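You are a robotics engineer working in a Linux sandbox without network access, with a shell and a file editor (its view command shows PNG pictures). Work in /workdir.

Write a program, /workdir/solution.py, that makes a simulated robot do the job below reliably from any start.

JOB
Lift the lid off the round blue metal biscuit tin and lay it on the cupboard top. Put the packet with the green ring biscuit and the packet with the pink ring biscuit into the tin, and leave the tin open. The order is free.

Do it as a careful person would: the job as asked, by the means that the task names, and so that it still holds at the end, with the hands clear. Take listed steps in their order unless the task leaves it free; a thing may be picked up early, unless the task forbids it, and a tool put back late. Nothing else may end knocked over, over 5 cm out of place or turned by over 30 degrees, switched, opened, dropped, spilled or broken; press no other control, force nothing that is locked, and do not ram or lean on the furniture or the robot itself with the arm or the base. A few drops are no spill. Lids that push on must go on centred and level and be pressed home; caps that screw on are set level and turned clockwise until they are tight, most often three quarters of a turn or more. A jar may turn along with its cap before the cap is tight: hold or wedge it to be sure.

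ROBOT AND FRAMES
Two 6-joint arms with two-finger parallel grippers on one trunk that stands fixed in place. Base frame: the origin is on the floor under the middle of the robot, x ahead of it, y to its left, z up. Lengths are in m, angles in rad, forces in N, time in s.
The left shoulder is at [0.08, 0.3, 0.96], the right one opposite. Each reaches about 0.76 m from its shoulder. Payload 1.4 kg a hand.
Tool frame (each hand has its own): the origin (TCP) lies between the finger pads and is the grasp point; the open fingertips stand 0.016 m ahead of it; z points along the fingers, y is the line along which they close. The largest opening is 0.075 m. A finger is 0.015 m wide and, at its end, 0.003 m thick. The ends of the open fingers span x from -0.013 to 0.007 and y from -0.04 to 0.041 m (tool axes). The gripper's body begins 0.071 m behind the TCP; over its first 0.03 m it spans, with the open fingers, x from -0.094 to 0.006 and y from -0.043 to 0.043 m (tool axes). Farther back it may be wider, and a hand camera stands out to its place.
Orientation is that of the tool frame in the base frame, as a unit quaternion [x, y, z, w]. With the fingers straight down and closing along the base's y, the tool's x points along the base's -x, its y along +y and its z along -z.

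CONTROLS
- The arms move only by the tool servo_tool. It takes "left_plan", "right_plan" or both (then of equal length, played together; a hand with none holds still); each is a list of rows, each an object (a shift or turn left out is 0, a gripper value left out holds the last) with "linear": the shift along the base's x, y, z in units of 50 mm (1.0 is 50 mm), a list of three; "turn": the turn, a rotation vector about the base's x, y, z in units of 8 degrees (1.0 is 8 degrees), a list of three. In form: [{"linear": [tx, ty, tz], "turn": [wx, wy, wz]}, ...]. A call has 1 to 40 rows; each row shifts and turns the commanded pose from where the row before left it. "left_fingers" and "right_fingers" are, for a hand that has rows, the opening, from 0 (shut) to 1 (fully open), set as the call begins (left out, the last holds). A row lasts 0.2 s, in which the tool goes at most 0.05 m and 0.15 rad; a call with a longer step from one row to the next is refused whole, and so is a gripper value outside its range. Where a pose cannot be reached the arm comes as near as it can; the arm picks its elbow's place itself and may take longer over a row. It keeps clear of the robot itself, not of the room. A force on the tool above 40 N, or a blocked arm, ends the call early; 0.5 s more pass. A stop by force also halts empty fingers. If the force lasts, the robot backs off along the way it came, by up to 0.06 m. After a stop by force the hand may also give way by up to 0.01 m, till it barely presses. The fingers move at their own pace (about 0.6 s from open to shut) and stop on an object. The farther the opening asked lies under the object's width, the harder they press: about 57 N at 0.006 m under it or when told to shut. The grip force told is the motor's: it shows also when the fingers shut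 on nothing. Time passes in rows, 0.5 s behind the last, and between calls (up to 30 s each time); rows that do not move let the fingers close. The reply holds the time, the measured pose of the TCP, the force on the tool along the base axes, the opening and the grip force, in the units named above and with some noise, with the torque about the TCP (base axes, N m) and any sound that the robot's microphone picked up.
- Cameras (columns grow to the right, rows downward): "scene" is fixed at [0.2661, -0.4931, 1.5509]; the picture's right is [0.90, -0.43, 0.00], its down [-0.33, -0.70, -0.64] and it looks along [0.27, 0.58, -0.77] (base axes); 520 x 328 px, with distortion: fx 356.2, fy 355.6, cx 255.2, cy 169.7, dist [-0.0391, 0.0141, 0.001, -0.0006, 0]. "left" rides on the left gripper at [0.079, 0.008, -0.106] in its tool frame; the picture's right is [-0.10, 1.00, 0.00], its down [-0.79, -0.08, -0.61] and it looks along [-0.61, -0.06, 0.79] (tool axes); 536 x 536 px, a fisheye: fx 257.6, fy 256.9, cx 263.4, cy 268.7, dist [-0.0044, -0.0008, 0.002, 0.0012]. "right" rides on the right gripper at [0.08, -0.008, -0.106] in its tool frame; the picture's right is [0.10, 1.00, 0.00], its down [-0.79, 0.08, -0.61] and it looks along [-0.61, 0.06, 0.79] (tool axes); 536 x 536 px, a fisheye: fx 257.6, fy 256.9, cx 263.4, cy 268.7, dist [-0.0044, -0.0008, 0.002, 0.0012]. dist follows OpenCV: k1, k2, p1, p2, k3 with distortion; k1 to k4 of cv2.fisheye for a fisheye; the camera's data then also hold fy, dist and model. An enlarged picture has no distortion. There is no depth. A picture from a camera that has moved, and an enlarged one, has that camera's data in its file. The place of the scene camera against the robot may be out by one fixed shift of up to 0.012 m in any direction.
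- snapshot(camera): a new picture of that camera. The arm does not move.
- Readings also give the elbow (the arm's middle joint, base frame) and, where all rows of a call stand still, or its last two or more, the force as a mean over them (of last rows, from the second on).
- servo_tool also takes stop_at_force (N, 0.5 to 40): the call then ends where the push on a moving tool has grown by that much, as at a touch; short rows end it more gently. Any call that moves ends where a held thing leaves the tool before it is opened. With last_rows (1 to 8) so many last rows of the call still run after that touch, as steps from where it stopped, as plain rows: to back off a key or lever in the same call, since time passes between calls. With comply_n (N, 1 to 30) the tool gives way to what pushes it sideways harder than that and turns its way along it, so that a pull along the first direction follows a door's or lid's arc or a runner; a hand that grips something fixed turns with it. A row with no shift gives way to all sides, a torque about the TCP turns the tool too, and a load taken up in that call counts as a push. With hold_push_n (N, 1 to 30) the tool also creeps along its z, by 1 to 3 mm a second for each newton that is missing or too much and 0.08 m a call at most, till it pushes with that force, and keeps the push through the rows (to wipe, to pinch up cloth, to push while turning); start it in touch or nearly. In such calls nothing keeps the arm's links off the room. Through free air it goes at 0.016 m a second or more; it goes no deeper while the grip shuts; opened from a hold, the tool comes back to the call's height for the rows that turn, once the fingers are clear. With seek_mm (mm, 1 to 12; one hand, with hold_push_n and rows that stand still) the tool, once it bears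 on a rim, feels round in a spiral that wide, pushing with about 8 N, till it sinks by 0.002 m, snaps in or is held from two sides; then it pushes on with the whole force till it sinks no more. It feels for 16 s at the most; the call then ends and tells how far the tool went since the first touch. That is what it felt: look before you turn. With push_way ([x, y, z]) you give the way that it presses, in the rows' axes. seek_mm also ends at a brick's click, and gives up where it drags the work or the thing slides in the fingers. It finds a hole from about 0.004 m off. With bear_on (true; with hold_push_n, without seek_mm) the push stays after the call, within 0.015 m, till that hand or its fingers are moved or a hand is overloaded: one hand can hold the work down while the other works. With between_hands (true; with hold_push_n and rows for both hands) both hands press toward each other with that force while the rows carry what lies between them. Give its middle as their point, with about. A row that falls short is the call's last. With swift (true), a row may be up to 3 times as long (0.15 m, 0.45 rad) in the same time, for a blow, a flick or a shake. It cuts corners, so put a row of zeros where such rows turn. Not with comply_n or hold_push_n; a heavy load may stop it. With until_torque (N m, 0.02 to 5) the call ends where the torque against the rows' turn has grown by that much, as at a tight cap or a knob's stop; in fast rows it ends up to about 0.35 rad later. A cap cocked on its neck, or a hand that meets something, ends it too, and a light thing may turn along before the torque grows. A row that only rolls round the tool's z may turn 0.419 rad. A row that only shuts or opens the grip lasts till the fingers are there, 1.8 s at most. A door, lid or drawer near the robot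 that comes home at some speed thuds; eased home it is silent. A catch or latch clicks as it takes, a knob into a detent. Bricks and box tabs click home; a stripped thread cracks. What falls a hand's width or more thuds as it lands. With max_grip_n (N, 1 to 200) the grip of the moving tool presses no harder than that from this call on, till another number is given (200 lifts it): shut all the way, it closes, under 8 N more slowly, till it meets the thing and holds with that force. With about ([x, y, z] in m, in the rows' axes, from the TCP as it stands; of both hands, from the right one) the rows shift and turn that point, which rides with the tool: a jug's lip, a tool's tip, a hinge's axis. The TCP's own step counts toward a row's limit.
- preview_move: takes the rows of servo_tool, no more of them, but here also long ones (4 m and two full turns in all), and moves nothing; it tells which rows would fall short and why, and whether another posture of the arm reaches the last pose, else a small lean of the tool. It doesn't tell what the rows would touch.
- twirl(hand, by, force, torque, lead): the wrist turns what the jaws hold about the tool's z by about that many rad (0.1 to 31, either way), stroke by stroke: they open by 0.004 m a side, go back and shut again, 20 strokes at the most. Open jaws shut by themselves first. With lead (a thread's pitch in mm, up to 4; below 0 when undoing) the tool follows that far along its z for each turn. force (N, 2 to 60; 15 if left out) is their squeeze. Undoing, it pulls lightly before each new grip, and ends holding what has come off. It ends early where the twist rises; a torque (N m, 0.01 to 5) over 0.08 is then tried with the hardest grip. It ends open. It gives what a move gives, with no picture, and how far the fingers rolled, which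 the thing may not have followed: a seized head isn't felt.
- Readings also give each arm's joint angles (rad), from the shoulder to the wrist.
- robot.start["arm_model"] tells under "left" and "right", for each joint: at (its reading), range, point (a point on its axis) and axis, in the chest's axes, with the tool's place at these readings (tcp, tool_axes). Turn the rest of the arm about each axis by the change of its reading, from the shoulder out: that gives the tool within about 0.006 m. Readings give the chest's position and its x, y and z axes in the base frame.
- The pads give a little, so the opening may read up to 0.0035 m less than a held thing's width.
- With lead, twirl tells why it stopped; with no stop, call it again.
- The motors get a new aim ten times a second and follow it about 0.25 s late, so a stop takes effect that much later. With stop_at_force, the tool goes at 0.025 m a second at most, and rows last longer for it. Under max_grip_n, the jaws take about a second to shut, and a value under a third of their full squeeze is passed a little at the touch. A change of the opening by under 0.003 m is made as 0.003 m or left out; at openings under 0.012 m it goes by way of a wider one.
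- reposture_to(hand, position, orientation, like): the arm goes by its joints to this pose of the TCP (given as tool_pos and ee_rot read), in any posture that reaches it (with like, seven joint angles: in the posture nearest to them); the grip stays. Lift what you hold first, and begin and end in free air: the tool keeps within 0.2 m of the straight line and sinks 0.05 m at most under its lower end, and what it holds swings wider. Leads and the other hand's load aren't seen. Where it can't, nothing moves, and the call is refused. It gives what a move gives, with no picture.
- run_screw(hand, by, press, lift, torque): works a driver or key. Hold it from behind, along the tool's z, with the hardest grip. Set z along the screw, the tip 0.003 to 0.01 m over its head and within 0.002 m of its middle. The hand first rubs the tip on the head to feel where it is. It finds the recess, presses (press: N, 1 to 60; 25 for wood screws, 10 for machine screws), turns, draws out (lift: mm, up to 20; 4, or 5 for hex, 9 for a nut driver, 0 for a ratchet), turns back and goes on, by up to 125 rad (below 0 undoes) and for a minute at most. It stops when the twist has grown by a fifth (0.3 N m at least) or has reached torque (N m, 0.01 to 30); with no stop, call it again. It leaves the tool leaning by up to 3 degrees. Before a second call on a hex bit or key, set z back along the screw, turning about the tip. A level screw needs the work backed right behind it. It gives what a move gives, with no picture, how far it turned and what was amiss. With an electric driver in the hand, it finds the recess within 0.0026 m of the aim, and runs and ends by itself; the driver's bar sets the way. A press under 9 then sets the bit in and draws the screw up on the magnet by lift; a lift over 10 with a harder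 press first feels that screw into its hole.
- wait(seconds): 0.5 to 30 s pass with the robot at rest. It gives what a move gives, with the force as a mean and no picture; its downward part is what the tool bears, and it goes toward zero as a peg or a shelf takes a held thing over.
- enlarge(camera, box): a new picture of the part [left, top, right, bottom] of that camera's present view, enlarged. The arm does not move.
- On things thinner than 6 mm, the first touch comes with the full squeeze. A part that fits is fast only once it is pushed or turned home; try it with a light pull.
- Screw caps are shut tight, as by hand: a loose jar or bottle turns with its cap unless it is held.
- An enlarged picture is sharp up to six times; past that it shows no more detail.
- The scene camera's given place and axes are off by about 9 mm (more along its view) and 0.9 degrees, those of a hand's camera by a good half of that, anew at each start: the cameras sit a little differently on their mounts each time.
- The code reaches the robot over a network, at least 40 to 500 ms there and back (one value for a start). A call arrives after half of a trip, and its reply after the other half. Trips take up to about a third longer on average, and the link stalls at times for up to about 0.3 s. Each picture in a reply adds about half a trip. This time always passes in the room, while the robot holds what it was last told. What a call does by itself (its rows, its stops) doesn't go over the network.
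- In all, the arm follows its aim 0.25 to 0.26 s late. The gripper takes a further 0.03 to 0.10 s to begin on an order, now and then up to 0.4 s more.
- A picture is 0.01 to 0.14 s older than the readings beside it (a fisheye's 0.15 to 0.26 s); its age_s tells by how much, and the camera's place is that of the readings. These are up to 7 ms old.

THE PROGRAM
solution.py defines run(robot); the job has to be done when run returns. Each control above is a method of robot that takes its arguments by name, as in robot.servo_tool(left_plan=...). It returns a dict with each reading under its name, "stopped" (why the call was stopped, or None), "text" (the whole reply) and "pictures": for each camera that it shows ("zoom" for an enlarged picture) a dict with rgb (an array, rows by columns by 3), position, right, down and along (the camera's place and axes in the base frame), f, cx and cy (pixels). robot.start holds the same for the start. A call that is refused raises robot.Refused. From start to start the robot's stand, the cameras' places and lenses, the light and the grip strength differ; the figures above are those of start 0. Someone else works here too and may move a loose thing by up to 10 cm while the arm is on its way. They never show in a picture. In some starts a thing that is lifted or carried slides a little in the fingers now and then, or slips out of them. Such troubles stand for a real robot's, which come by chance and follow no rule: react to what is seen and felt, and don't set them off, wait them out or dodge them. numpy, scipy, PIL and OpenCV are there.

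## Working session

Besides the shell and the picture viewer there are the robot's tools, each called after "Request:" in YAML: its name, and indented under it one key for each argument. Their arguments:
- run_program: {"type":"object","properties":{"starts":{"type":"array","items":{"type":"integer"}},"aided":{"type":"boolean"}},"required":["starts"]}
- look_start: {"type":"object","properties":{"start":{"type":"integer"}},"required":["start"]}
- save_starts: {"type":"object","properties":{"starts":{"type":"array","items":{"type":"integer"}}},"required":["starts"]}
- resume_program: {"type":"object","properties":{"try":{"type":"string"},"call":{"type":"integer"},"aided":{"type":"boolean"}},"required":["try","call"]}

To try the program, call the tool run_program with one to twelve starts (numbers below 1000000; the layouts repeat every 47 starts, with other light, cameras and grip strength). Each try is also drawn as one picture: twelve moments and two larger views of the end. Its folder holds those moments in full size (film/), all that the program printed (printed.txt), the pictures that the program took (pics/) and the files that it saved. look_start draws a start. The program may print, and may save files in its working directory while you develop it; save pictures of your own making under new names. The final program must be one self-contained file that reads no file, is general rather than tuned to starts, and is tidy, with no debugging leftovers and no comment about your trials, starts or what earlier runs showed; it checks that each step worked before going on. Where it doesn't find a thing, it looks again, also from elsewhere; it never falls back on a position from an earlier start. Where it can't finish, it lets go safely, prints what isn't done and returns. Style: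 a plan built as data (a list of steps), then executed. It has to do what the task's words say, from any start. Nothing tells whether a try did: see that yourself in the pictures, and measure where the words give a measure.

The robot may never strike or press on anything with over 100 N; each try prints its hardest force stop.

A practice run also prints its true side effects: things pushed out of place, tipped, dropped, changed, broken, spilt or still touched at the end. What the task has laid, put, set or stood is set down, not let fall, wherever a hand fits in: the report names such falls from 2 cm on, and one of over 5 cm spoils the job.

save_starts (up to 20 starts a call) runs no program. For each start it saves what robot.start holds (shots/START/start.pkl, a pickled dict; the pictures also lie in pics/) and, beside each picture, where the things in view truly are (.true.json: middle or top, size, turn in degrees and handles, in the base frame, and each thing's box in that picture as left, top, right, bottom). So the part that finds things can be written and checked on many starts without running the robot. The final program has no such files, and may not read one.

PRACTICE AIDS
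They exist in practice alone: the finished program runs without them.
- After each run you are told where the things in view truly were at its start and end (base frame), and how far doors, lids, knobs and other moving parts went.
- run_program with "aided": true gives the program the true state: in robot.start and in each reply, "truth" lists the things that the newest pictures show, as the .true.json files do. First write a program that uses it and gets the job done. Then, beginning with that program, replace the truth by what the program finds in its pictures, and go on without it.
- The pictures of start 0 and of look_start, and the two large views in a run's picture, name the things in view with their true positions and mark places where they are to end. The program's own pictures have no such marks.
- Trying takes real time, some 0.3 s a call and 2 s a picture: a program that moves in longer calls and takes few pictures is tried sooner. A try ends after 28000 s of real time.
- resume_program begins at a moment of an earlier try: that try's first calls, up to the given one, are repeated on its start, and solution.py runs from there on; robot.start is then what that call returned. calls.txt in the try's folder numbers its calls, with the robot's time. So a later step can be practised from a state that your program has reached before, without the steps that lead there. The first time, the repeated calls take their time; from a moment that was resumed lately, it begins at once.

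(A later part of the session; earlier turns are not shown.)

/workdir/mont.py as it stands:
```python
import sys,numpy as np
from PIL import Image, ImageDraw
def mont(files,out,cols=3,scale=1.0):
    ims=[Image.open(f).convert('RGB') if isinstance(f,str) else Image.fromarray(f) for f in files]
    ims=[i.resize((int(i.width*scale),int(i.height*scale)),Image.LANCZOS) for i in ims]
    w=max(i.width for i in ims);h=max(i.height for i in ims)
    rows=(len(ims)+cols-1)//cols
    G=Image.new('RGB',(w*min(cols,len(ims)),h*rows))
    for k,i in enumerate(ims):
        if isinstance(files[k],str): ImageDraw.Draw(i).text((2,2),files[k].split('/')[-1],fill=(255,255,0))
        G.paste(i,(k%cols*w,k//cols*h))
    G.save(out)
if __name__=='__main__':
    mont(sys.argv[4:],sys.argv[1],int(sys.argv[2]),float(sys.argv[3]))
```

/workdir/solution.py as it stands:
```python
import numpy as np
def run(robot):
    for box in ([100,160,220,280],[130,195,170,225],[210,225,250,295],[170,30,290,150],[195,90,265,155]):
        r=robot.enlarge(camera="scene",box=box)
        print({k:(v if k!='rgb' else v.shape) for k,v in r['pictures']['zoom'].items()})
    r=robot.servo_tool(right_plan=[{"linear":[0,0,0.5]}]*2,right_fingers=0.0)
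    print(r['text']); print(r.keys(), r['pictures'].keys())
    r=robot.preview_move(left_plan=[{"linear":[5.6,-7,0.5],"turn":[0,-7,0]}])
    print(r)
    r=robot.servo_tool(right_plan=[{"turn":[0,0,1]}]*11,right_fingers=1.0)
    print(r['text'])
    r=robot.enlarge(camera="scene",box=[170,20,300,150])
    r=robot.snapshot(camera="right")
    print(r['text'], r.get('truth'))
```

```bash
cd /workdir; cat > devhead.py <<'EOF'
import numpy as np, pickle, cv2
from scipy.spatial.transform import Rotation as Rot
np.set_printoptions(precision=4,suppress=True,linewidth=200)
def Ry(a): return Rot.from_rotvec([0,a,0]).as_matrix()
def Rz(a): return Rot.from_rotvec([0,0,a]).as_matrix()
def Rx(a): return Rot.from_rotvec([a,0,0]).as_matrix()
DOWN=np.diag([-1.,1,-1]); rad=np.radians
def ori(h,p,th,roll=0,da=0):
    az=np.arctan2(p[1]-(0.3 if h=='left' else -0.3),p[0]-0.06)
    return Rz(az+rad(da))@Ry(-rad(th))@Rz(rad(roll))@DOWN
class D:
    def __init__(s,robot): s.robot=robot; s.r=robot.start; s.log=[]; s.cam=None
    def pose(s,h): return np.array(s.r[h+'_tool_pos']),Rot.from_quat(s.r[h+'_ee_rot']).as_matrix()
    def show(s,h,tag):
        r=s.r
        extra={k:v for k,v in r.items() if not k.startswith(('left','right','chest')) and k not in('text','truth','pictures','time_s') and v is not None}
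        print(tag,r['time_s'],r[h+'_tool_pos'],'F',r[h+'_ft_force'],'w',r[h+'_grip_width'],r[h+'_grasp_force'],'q',r[h+'_joint angles'],extra)
    def go(s,h,p,R=None,step=0.03,tag='go',fingers=None,**kw):
        p0,R0=s.pose(h); R=R0 if R is None else R
        d=np.array(p)-p0; w=Rot.from_matrix(R@R0.T).as_rotvec()
        n=int(min(40,max(1,np.ceil(np.linalg.norm(d)/step),np.ceil(np.linalg.norm(w)/0.1))))
        if fingers is not None: kw[h+'_fingers']=fingers
        s.r=s.robot.servo_tool(**{h+'_plan':[{'linear':list(d/n/0.05),'turn':list(w/n/rad(8))}]*n},**kw)
        p1,R1=s.pose(h); s.show(h,tag)
        print('    err mm',np.round((p1-p)*1000,1),'deg',np.round(np.degrees(Rot.from_matrix(R1@R.T).as_rotvec()),1))
    def grip(s,h,v,n=1,**kw):
        s.r=s.robot.servo_tool(**{h+'_plan':[{}]*n,h+'_fingers':v},**kw); s.show(h,'grip')
    def snap(s,h):
        r=s.robot.snapshot(camera=h); s.note(h,r); return r
    def note(s,h,r):
        s.log.append((h,r,s.r)); pickle.dump(s.log,open('log.pkl','wb'))
        print('  pic',h,[(t['name'][:4],t['centre'],t['tilt']) for t in r.get('truth',[])])
    def zoom(s,p,half):
        if s.cam is None: s.cam=s.robot.start['pictures'].get('scene') or s.robot.snapshot(camera='scene')['pictures']['scene']
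        c=s.cam; v=np.array([c['right'],c['down'],c['along']])@(np.array(p)-c['position']); u=v[:2]/v[2]*c['f']+[c['cx'],c['cy']]; k=half/v[2]*c['f']
        r=s.robot.enlarge(camera='scene',box=[int(max(0,u[0]-k)),int(max(0,u[1]-k)),int(min(519,u[0]+k)),int(min(327,u[1]+k))]); s.note('zoom',r); return r
EOF
cat devhead.py > solution.py; cat >> solution.py <<'EOF'
def run(robot):
    d=D(robot); h='left'
    lid=[t for t in robot.start['truth'] if t['name']=='lid'][0]; k=np.array(lid['handles'][0])
    d.go(h,[0.42,0.3,1.0],fingers=0.6)
    d.grip(h,0.6,2); d.grip(h,0.6,2)
    p=k+[-0.15,0.12,0.10]
    d.go(h,p,ori(h,p,45)); d.snap(h)
    R=ori(h,k,64); u=R[:,2].copy(); u[2]=0; u/=np.linalg.norm(u)
    p=k-0.05*u+[0,0,0.05]
    d.go(h,p,R); d.go(h,p,R); d.snap(h); d.zoom(k-0.08*u,0.13)
    p=k-0.0*u+[0,0,0.035]
    d.go(h,p,R,step=0.01); d.go(h,p,R); d.go(h,p,R); d.snap(h); d.zoom(k-0.08*u,0.13)
    r=robot.enlarge(camera=h,box=[180,160,360,340]); d.note('zoomleft',r)
EOF
```

```text
(no output)
```

Request:
run_program:
  starts: [6]
  aided: true

```text
start 6: the program ran to its end; ended at 19 s after 15 calls; force stops 0; side effects: none; picture: runs/005_start6/film.png
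truly, at the start (base frame, m): biscuit tin middle [0.68, -0.05, 0.842], turned 0.0 degrees; sample packet middle [0.57, 0.08, 0.809], turned 0.0 degrees; sample packet middle [0.535, -0.01, 0.809], turned 0.0 degrees; four-ring packet middle [0.6, -0.23, 0.807], turned 0.0 degrees; lid middle [0.68, -0.05, 0.888], turned 0.0 degrees
truly, at the end (base frame, m): biscuit tin middle [0.68, -0.05, 0.842], turned 0.0 degrees; sample packet middle [0.57, 0.08, 0.809], turned 0.0 degrees; sample packet middle [0.535, -0.01, 0.809], turned 0.0 degrees; lid middle [0.68, -0.05, 0.888], turned 0.0 degrees; four-ring packet middle [0.6, -0.23, 0.807], turned 0.0 degrees
2] F [-6.6, -1.2, -2.7] w 0.0449 0.0 q [0.002, 0.524, 0.0, 1.079, 1.529, 1.564, -0.005] {}
    err mm [-2.8 -1.6  0.2] deg [ 0.1 -0.3  0. ]
grip 2.9 [0.4173, 0.2984, 1.0003] F [-5.4, -1.2, -2.1] w 0.0449 0.1 q [0.002, 0.524, 0.0, 1.079, 1.529, 1.564, -0.005] {}
grip 4.4 [0.4173, 0.2984, 1.0003] F [-5.2, -0.3, -2.7] w 0.0449 0.2 q [0.002, 0.524, 0.0, 1.079, 1.529, 1.564, -0.005] {}
go 7.1 [0.5316, 0.0717, 1.0089] F [-0.3, 0.0, 2.2] w 0.0449 0.1 q [0.449, 0.436, 0.0, 1.337, 0.576, 1.56, 0.0] {}
    err mm [1.6 1.7 8.9] deg [-0.5 -0.2 -0. ]
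  pic left [('bisc', [0.68, -0.05, 0.842], 0), ('samp', [0.57, 0.08, 0.809], 0), ('samp', [0.535, -0.01, 0.809], 0), ('lid', [0.68, -0.05, 0.888], 0), ('four', [0.6, -0.23, 0.807], 0)]
go 10.1 [0.6366, -0.0233, 0.9454] F [-11.6, 6.9, -0.6] w 0.0449 0.1 q [0.511, 0.846, 0.0, 1.131, 0.063, 1.574, 0.002] {}
    err mm [ 0.1  2.1 -4.6] deg [0.4 0.7 0.2]
go 11.2 [0.6392, -0.0263, 0.9502] F [4.0, -1.5, 1.6] w 0.0449 0.0 q [0.513, 0.848, 0.0, 1.129, 0.04, 1.574, 0.002] {}
    err mm [ 2.7 -0.9  0.2] deg [-0.2 -0.4  0.3]
  pic left [('bisc', [0.68, -0.05, 0.842], 0), ('samp', [0.57, 0.08, 0.809], 0), ('samp', [0.535, -0.01, 0.809], 0), ('lid', [0.68, -0.05, 0.888], 0), ('four', [0.6, -0.23, 0.807], 0)]
  pic zoom [('bisc', [0.68, -0.05, 0.842], 0), ('samp', [0.57, 0.08, 0.809], 0), ('samp', [0.535, -0.01, 0.809], 0), ('lid', [0.68, -0.05, 0.888], 0), ('four', [0.6, -0.23, 0.807], 0)]
go 14.7 [0.6795, -0.0494, 0.9372] F [-11.0, 5.9, -1.3] w 0.0449 0.0 q [0.515, 1.157, 0.0, 0.597, 0.264, 1.573, -0.002] {}
    err mm [-0.5  0.6  2.2] deg [-0.  -0.5 -0. ]
go 15.9 [0.6806, -0.0509, 0.9377] F [0.6, 0.0, 2.3] w 0.0449 0.0 q [0.515, 1.183, 0.0, 0.541, 0.295, 1.571, -0.002] {}
    err mm [ 0.6 -0.9  2.7] deg [-0.1 -0.3 -0.1]
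go 17.1 [0.6792, -0.0496, 0.9311] F [-9.1, 4.9, -1.3] w 0.0449 0.1 q [0.513, 1.19, 0.0, 0.538, 0.309, 1.567, -0.002] {}
    err mm [-0.8  0.4 -3.9] deg [ 0.4  0.6 -0.2]
  pic left [('bisc', [0.68, -0.05, 0.842], 0), ('samp', [0.57, 0.08, 0.809], 0), ('samp', [0.535, -0.01, 0.809], 0), ('lid', [0.68, -0.05, 0.888], 0), ('four', [0.6, -0.23, 0.807], 0)]
  pic zoom [('bisc', [0.68, -0.05, 0.842], 0), ('samp', [0.57, 0.08, 0.809], 0), ('samp', [0.535, -0.01, 0.809], 0), ('lid', [0.68, -0.05, 0.888], 0), ('four', [0.6, -0.23, 0.807], 0)]
  pic zoomleft [('bisc', [0.68, -0.05, 0.842], 0), ('samp', [0.57, 0.08, 0.809], 0), ('samp', [0.535, -0.01, 0.809], 0), ('lid', [0.68, -0.05, 0.888], 0), ('four', [0.6, -0.23, 0.807], 0)]
```

```bash
cd /workdir; python3 mont.py pics/m.png 3 1 $(ls runs/005_start6/pics/*.png | grep -v 000_); cat $(ls runs/005_start6/pics/*.json | tail -3)
```

```text
{"position": [0.569, 0.0219, 0.9076], "right": [0.5301, 0.8436, 0.0863], "down": [-0.206, 0.0294, 0.9781], "along": [0.8225, -0.5363, 0.1894], "f": 257.6, "cx": 263.4, "cy": 268.7, "fy": 256.9, "dist": [-0.0044, -0.0008, 0.002, 0.0012], "model": "fisheye", "age_s": 0.232}{"position": [0.761, 0.6226, 1.4141], "right": [-0.9357, 0.3528, 0.0], "down": [0.1892, 0.5018, -0.844], "along": [-0.2978, -0.7898, -0.5363], "f": 1032.9, "cx": 365.3, "cy": 54.2, "age_s": 0.052}{"position": [0.569, 0.0219, 0.9076], "right": [0.5301, 0.8435, 0.0863], "down": [-0.2061, 0.0295, 0.978], "along": [0.8225, -0.5363, 0.1895], "f": 687.3, "cx": 246.3, "cy": 328.1, "age_s": 0.206}
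```

View /workdir/pics/m.png

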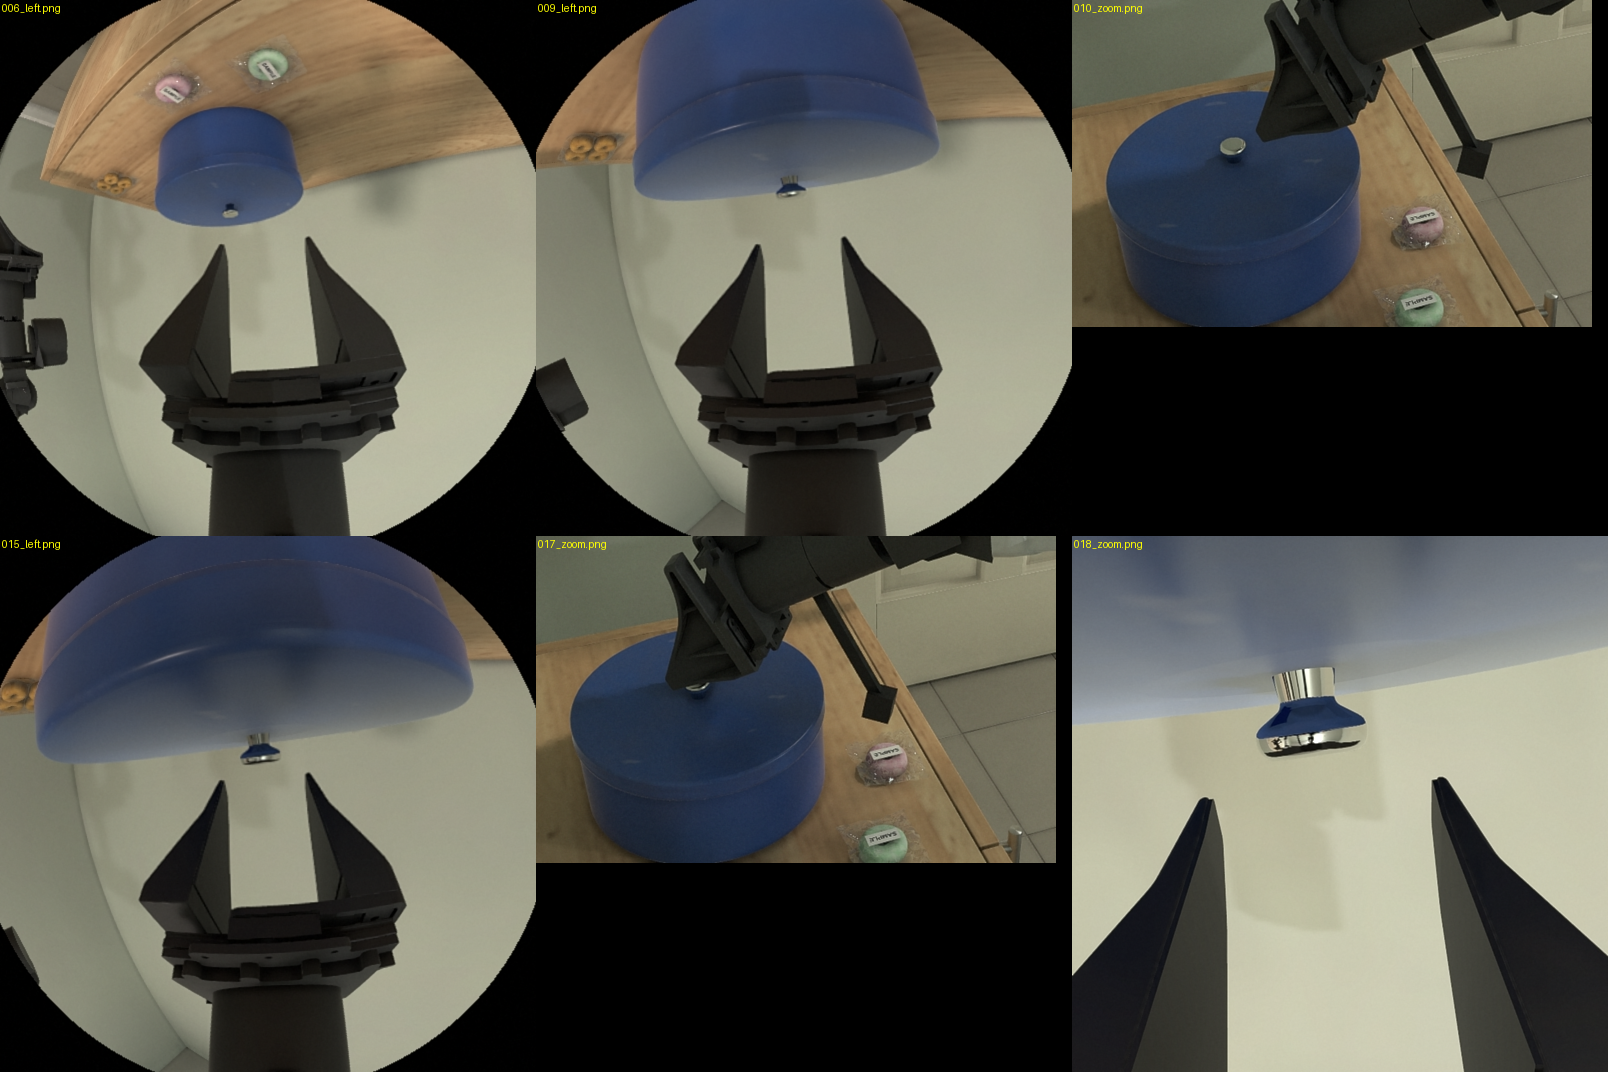

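```bash
cd /workdir; cat runs/005_start6/calls.txt; cat >> devhead.py <<'EOF'
    def rel(s,h,d=(0,0,0),w=(0,0,0),n=None,step=0.02,fingers=None,tag='rel',**kw):
        d=np.array(d,float); w=np.array(w,float)
        n=n or int(min(40,max(1,np.ceil(np.linalg.norm(d)/step),np.ceil(np.linalg.norm(w)/0.08))))
        if fingers is not None: kw[h+'_fingers']=fingers
        s.r=s.robot.servo_tool(**{h+'_plan':[{'linear':list(d/n/0.05),'turn':list(w/n/rad(8))}]*n},**kw); s.show(h,tag)
EOF
cat devhead.py > solution.py; cat >> solution.py <<'EOF'
def run(robot):
    d=D(robot); h='left'; k=np.array([0.68,-0.05,0.9])
    d.rel(h,[0,0,-0.022],step=0.005)
    r=robot.enlarge(camera=h,box=[180,160,360,340]); d.note('zoomleft',r)
    d.grip(h,0,3)
    r=robot.enlarge(camera=h,box=[180,160,360,340]); d.note('zoomleft',r)
    d.zoom(k,0.13)
    d.rel(h,[0,0,0.02],step=0.005); d.snap(h)
    d.rel(h,[0,0,0.025],step=0.005); d.snap(h); d.zoom(k,0.13)
EOF
```

```text
1 1.6 s servo_tool
2 2.9 s servo_tool
3 4.4 s servo_tool
4 7.1 s servo_tool
5 7.6 s snapshot
6 10.1 s servo_tool
7 11.2 s servo_tool
8 11.7 s snapshot
9 12.5 s enlarge
10 14.7 s servo_tool
11 15.9 s servo_tool
12 17.1 s servo_tool
13 17.6 s snapshot
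14 18.3 s enlarge
15 18.9 s enlarge
```

Request:
resume_program:
  try: "005_start6"
  call: 12
  aided: true

```text
start 6: the program ran to its end; ended at 30 s after 11 calls; force stops 0; side effects: tin/cap is still touched; picture: runs/006_start6/film.png
truly, at the start (base frame, m): biscuit tin middle [0.68, -0.05, 0.842], turned 0.0 degrees; sample packet middle [0.57, 0.08, 0.809], turned 0.0 degrees; sample packet middle [0.535, -0.01, 0.809], turned 0.0 degrees; four-ring packet middle [0.6, -0.23, 0.807], turned 0.0 degrees; lid middle [0.68, -0.05, 0.888], turned 0.0 degrees
truly, at the end (base frame, m): biscuit tin middle [0.673, -0.047, 0.842], turned 0.0 degrees; sample packet middle [0.57, 0.08, 0.809], turned 0.0 degrees; sample packet middle [0.535, -0.01, 0.809], turned 0.0 degrees; lid middle [0.668, -0.045, 0.916], turned 0.0 degrees; four-ring packet middle [0.6, -0.23, 0.807], turned 0.0 degrees
rel 19.1 [0.6831, -0.0524, 0.9113] F [7.4, -5.0, 1.6] w 0.0449 0.1 q [0.513, 1.197, 0.0, 0.62, 0.199, 1.567, -0.002] {}
  pic zoomleft [('bisc', [0.68, -0.05, 0.842], 0), ('samp', [0.57, 0.08, 0.809], 0), ('samp', [0.535, -0.01, 0.809], 0), ('lid', [0.68, -0.05, 0.888], 0), ('four', [0.6, -0.23, 0.807], 0)]
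grip 21.8 [0.6829, -0.0529, 0.9109] F [8.7, -4.9, 0.8] w 0.0191 50.4 q [0.515, 1.194, 0.0, 0.634, 0.185, 1.573, 0.002] {}
  pic zoomleft [('bisc', [0.679, -0.051, 0.842], 0), ('samp', [0.57, 0.08, 0.809], 0), ('samp', [0.535, -0.01, 0.809], 0), ('lid', [0.679, -0.051, 0.888], 0), ('four', [0.6, -0.23, 0.807], 0)]
  pic zoom [('bisc', [0.679, -0.051, 0.842], 0), ('samp', [0.57, 0.08, 0.809], 0), ('samp', [0.535, -0.01, 0.809], 0), ('lid', [0.679, -0.051, 0.888], 0), ('four', [0.6, -0.23, 0.807], 0)]
rel 25.9 [0.6776, -0.0492, 0.9182] F [-14.5, 7.6, -1.5] w 0.0191 50.2 q [0.515, 1.19, 0.0, 0.581, 0.283, 1.571, 0.002] {'heard': 'pop'}
  pic left [('bisc', [0.674, -0.048, 0.842], 0), ('samp', [0.57, 0.08, 0.809], 0), ('samp', [0.535, -0.01, 0.809], 0), ('lid', [0.673, -0.048, 0.897], 2), ('four', [0.6, -0.23, 0.807], 0)]
rel 28.6 [0.6749, -0.0486, 0.9394] F [-0.2, 0.3, -0.9] w 0.0191 49.5 q [0.515, 1.236, 0.0, 0.391, 0.445, 1.571, 0.002] {}
  pic left [('bisc', [0.673, -0.047, 0.842], 0), ('samp', [0.57, 0.08, 0.809], 0), ('samp', [0.535, -0.01, 0.809], 0), ('lid', [0.668, -0.045, 0.916], 3), ('four', [0.6, -0.23, 0.807], 0)]
  pic zoom [('bisc', [0.673, -0.047, 0.842], 0), ('samp', [0.57, 0.08, 0.809], 0), ('samp', [0.535, -0.01, 0.809], 0), ('lid', [0.668, -0.045, 0.916], 3), ('four', [0.6, -0.23, 0.807], 0)]
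```

```bash
cd /workdir; cat runs/006_start6/calls.txt | tail -12; python3 mont.py pics/m.png 3 1 $(ls runs/006_start6/pics/*.png | tail -6)
```

```text
12 17.1 s servo_tool
13 19.1 s servo_tool
14 19.6 s enlarge
15 21.8 s servo_tool
16 22.4 s enlarge
17 23.1 s snapshot
18 23.8 s enlarge
19 25.9 s servo_tool
20 26.3 s snapshot
21 28.6 s servo_tool
22 29.1 s snapshot
23 29.9 s enlarge
```

View /workdir/pics/m.png

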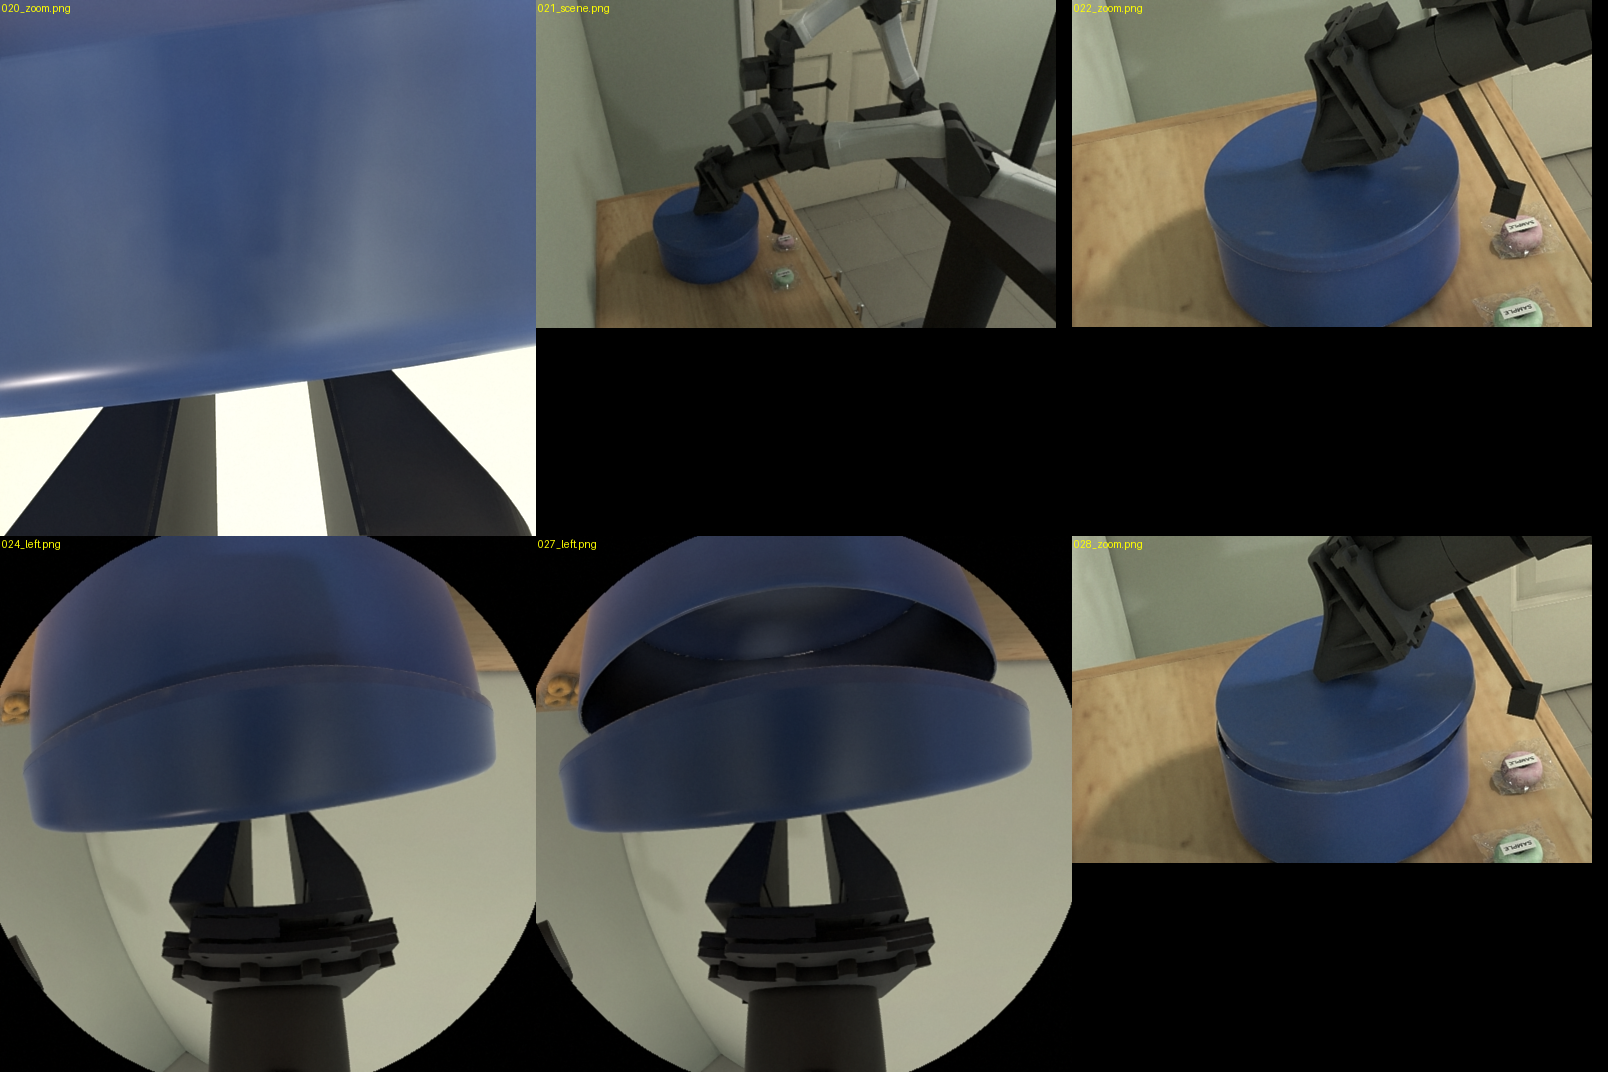

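```bash
cd /workdir; cat devhead.py > solution.py; cat >> solution.py <<'EOF'
def run(robot):
    d=D(robot); h='left'; k=np.array([0.68,-0.05,0.9])
    p=np.array([0.65,0.26,0.955]); d.rel(h,[-0.01,0.005,0.015])
    d.go(h,p,ori(h,p,64)); d.snap(h)
    p=np.array([0.65,0.26,0.89]); d.go(h,p,ori(h,p,50),step=0.01); d.snap(h); d.snap('scene')
    for i in range(7):
        d.rel(h,[0,0,-0.008],step=0.004)
        print([(t['name'][:4],t['centre'],t['tilt'],t['foot_top_z']) for t in d.r.get('truth',[]) if t['name']=='lid'])
    d.snap(h)
    d.grip(h,0.6,2); d.snap(h)
    d.rel(h,[0,0,0.06]); d.snap(h)
    p=np.array([0.55,0.08,0.92]); d.go(h,p+[0,0.1,0.03],ori(h,p,30),fingers=1); d.go(h,p,ori(h,p,25)); d.snap(h); d.zoom([0.63,0,0.85],0.15)
EOF
```

```text
(no output)
```

Request:
resume_program:
  try: "006_start6"
  call: 21
  aided: true

```text
start 6: the program crashed; ended at 49 s after 14 calls; force stops 0; side effects: tin/cap is still touched; picture: runs/007_start6/film.png
truly, at the start (base frame, m): biscuit tin middle [0.68, -0.05, 0.842], turned 0.0 degrees; sample packet middle [0.57, 0.08, 0.809], turned 0.0 degrees; sample packet middle [0.535, -0.01, 0.809], turned 0.0 degrees; four-ring packet middle [0.6, -0.23, 0.807], turned 0.0 degrees; lid middle [0.68, -0.05, 0.888], turned 0.0 degrees
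truly, at the end (base frame, m): biscuit tin middle [0.673, -0.047, 0.842], turned 0.0 degrees; sample packet middle [0.57, 0.08, 0.809], turned 0.0 degrees; sample packet middle [0.535, -0.01, 0.809], turned 0.0 degrees; lid middle [0.64, 0.257, 0.837], turned 26.0 degrees; four-ring packet middle [0.6, -0.23, 0.807], turned 0.0 degrees; left stock cupboard door middle [0.487, 0.299, 0.441], turned to 0.0 degrees (shut 0.0, open 108.0)
truly, parts that move: left stock cupboard door turns from 0 (shut) to 108 (open) degrees: 0 at the start, 0 to 0 on the way, 0 at the end
'samp', [0.535, -0.01, 0.809], 0), ('lid', [0.647, 0.254, 0.945], 1), ('four', [0.6, -0.23, 0.807], 0)]
go 36.4 [0.6464, 0.2586, 0.9048] F [-5.8, -0.3, -1.7] w 0.0191 49.8 q [0.073, 0.677, 0.0, 1.45, 0.105, 1.578, -0.002] {}
    err mm [-3.6 -1.4 14.8] deg [ 0.2 -2.1  0.1]
  pic left [('bisc', [0.673, -0.047, 0.842], 0), ('samp', [0.57, 0.08, 0.809], 0), ('samp', [0.535, -0.01, 0.809], 0), ('lid', [0.637, 0.255, 0.886], 12), ('four', [0.6, -0.23, 0.807], 0)]
  pic scene [('bisc', [0.673, -0.047, 0.842], 0), ('samp', [0.57, 0.08, 0.809], 0), ('samp', [0.535, -0.01, 0.809], 0), ('lid', [0.637, 0.255, 0.886], 12), ('four', [0.6, -0.23, 0.807], 0)]
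rel 39.2 [0.6469, 0.2592, 0.9005] F [3.2, -1.9, 1.6] w 0.0191 49.8 q [0.072, 0.688, 0.0, 1.45, 0.098, 1.574, 0.0] {}
[('lid', [0.638, 0.256, 0.881], 12, [0.836, 0.927])]
rel 40.5 [0.6486, 0.2594, 0.8945] F [-0.9, -1.0, 0.8] w 0.0191 50.0 q [0.07, 0.7, 0.0, 1.457, 0.075, 1.574, 0.0] {}
[('lid', [0.64, 0.256, 0.876], 12, [0.831, 0.921])]
rel 41.9 [0.6475, 0.2595, 0.8853] F [-0.8, 0.0, 1.0] w 0.0191 50.3 q [0.07, 0.71, 0.0, 1.477, 0.049, 1.574, 0.0] {}
[('lid', [0.639, 0.257, 0.867], 12, [0.822, 0.912])]
rel 43.3 [0.6483, 0.2596, 0.8783] F [0.5, -0.3, 0.6] w 0.0191 49.9 q [0.07, 0.721, 0.0, 1.487, 0.024, 1.574, 0.0] {}
[('lid', [0.639, 0.257, 0.86], 12, [0.815, 0.904])]
rel 44.8 [0.6483, 0.2595, 0.8688] F [-1.8, 0.5, 1.7] w 0.0191 50.0 q [0.07, 0.738, 0.0, 1.497, -0.003, 1.574, 0.0] {}
[('lid', [0.64, 0.257, 0.85], 12, [0.806, 0.895])]
rel 46.1 [0.6488, 0.2596, 0.8613] F [0.9, 0.0, -0.1] w 0.0191 50.0 q [0.07, 0.752, 0.0, 1.506, -0.024, 1.574, 0.0] {}
[('lid', [0.64, 0.257, 0.843], 12, [0.798, 0.888])]
rel 47.5 [0.6487, 0.2596, 0.8552] F [-2.3, -0.8, 2.2] w 0.0191 49.8 q [0.07, 0.761, 0.0, 1.522, -0.054, 1.574, 0.0] {}
[('lid', [0.64, 0.257, 0.837], 12, [0.793, 0.881])]
Traceback (most recent call last):
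  File "solution.py", line 50, in run
    d.snap(h)
    ~~~~~~^^^
  File "solution.py", line 29, in snap
    r=s.robot.snapshot(camera=h); s.note(h,r); return r
                                  ~~~~~~^^^^^
  File "solution.py", line 32, in note
    print('  pic',h,[(t['name'][:4],t['centre'],t['tilt']) for t in r.get('truth',[])])
                                                ~^^^^^^^^
KeyError: 'tilt'
```

```bash
cd /workdir; tail -3 runs/007_start6/calls.txt; sed -i "s/(t\['name'\]\[:4\],t\['centre'\],t\['tilt'\]) for t in r.get('truth',\[\])\]/(t['name'][:4],t['centre'],t['tilt'],t['yaw']) for t in r.get('truth',[]) if 'tilt' in t and t['name'][:4]!='four']/" devhead.py; cat devhead.py > solution.py; cat >> solution.py <<'EOF'
def run(robot):
    d=D(robot); h='left'; k=np.array([0.68,-0.05,0.9])
    for i in range(5):
        d.rel(h,[0,0,-0.006],step=0.003)
        print([(t['name'][:4],t['centre'],t['tilt'],t['foot_top_z']) for t in d.r.get('truth',[]) if t['name']=='lid'])
    d.snap(h)
    d.grip(h,0.6,2); d.snap(h)
    d.rel(h,[0,0,0.06]); d.snap(h)
    p=np.array([0.55,0.08,0.92]); d.go(h,p+[0,0.1,0.03],ori(h,p,30),fingers=1); d.go(h,p,ori(h,p,25)); d.snap(h); d.zoom([0.63,0,0.85],0.15)
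EOF
```

```text
33 46.1 s servo_tool
34 47.5 s servo_tool
35 48.0 s snapshot
```

Request:
resume_program:
  try: "007_start6"
  call: 34
  aided: true

```text
start 6: the program ran to its end; ended at 66 s after 15 calls; force stops 0; side effects: none; picture: runs/008_start6/film.png
truly, at the start (base frame, m): biscuit tin middle [0.68, -0.05, 0.842], turned 0.0 degrees; sample packet middle [0.57, 0.08, 0.809], turned 0.0 degrees; sample packet middle [0.535, -0.01, 0.809], turned 0.0 degrees; four-ring packet middle [0.6, -0.23, 0.807], turned 0.0 degrees; lid middle [0.68, -0.05, 0.888], turned 0.0 degrees
truly, at the end (base frame, m): biscuit tin middle [0.752, 0.011, 0.842], turned 0.0 degrees; sample packet middle [0.57, 0.08, 0.809], turned 0.0 degrees; sample packet middle [0.535, -0.01, 0.809], turned 0.0 degrees; four-ring packet middle [0.6, -0.23, 0.807], turned 0.0 degrees; lid middle [0.653, 0.255, 0.817], turned 25.0 degrees
truly, parts that move: left stock cupboard door turns from 0 (shut) to 108 (open) degrees: 0 at the start, 0 to 0 on the way, 0 at the end
rel 49.0 [0.6506, 0.2586, 0.8535] F [-6.6, -0.5, 3.0] w 0.0191 49.8 q [0.072, 0.766, 0.0, 1.531, -0.082, 1.576, 0.0] {}
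[('lid', [0.643, 0.256, 0.835], 11, [0.793, 0.877])]
rel 50.3 [0.6537, 0.2588, 0.8521] F [-2.3, -0.3, 2.3] w 0.0191 50.2 q [0.07, 0.775, 0.0, 1.532, -0.108, 1.574, 0.0] {}
[('lid', [0.646, 0.256, 0.834], 10, [0.794, 0.873])]
rel 51.7 [0.6568, 0.2587, 0.8503] F [-0.7, -0.3, 2.9] w 0.0191 50.2 q [0.07, 0.784, 0.0, 1.534, -0.136, 1.574, 0.0] {}
[('lid', [0.649, 0.255, 0.832], 9, [0.795, 0.869])]
rel 53.1 [0.6592, 0.2586, 0.8487] F [-0.5, 0.0, 3.3] w 0.0191 50.3 q [0.07, 0.792, 0.0, 1.538, -0.161, 1.574, 0.0] {}
[('lid', [0.652, 0.255, 0.83], 8, [0.795, 0.865])]
rel 54.5 [0.6616, 0.2577, 0.8467] F [-1.2, -0.1, 5.3] w 0.0191 49.9 q [0.072, 0.801, 0.0, 1.538, -0.182, 1.574, 0.0] {}
[('lid', [0.655, 0.255, 0.829], 7, [0.796, 0.862])]
  pic left [('bisc', [0.673, -0.047, 0.842], 0, 0.0), ('samp', [0.57, 0.08, 0.809], 0, 0.0), ('samp', [0.535, -0.01, 0.809], 0, 0.0), ('lid', [0.655, 0.255, 0.829], 7, 25.0)]
grip 56.8 [0.6585, 0.2589, 0.8383] F [-1.4, -0.2, 2.0] w 0.0452 0.0 q [0.07, 0.812, 0.0, 1.539, -0.171, 1.574, 0.0] {}
  pic left [('bisc', [0.673, -0.047, 0.842], 0, 0.0), ('samp', [0.57, 0.08, 0.809], 0, 0.0), ('samp', [0.535, -0.01, 0.809], 0, 0.0), ('lid', [0.653, 0.255, 0.817], 0, 25.0)]
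rel 59.1 [0.6501, 0.2594, 0.8732] F [-0.2, 0.2, -2.5] w 0.0452 0.0 q [0.07, 0.735, 0.0, 1.489, 0.005, 1.576, 0.0] {}
  pic left [('bisc', [0.673, -0.047, 0.842], 0, 0.0), ('samp', [0.57, 0.08, 0.809], 0, 0.0), ('samp', [0.535, -0.01, 0.809], 0, 0.0), ('lid', [0.653, 0.255, 0.817], 0, 25.0)]
go 62.0 [0.5522, 0.1815, 0.9581] F [3.2, -1.0, 0.2] w 0.0749 0.1 q [0.216, 0.607, 0.0, 1.161, 0.846, 1.471, -0.161] {}
    err mm [2.2 1.5 8.1] deg [-0.5 -0.6  0.9]
go 64.0 [0.5505, 0.0774, 0.9283] F [-11.2, 5.0, -3.4] w 0.0749 0.0 q [0.422, 0.881, 0.0, 0.787, 1.023, 1.557, -0.014] {}
    err mm [ 0.5 -2.6  8.3] deg [-0.8 -0.6 -1.2]
  pic left [('bisc', [0.752, 0.011, 0.842], 0, 0.0), ('samp', [0.57, 0.08, 0.809], 0, 0.0), ('samp', [0.535, -0.01, 0.809], 0, 0.0), ('lid', [0.653, 0.255, 0.817], 0, 25.0)]
  pic zoom [('bisc', [0.752, 0.011, 0.842], 0, 0.0), ('samp', [0.57, 0.08, 0.809], 0, 0.0), ('samp', [0.535, -0.01, 0.809], 0, 0.0), ('lid', [0.653, 0.255, 0.817], 0, 25.0)]
```

```bash
cd /workdir; tail -16 runs/008_start6/calls.txt; python3 mont.py pics/m.png 3 1 $(ls runs/008_start6/pics/*.png | tail -6)  $(ls runs/008_start6/film/*.png | tail -3)
```

```text
34 47.5 s servo_tool
35 49.0 s servo_tool
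36 50.3 s servo_tool
37 51.7 s servo_tool
38 53.1 s servo_tool
39 54.5 s servo_tool
40 55.0 s snapshot
41 56.8 s servo_tool
42 57.3 s snapshot
43 59.1 s servo_tool
44 59.6 s snapshot
45 62.0 s servo_tool
46 64.0 s servo_tool
47 64.5 s snapshot
48 65.2 s snapshot
49 65.8 s enlarge
```

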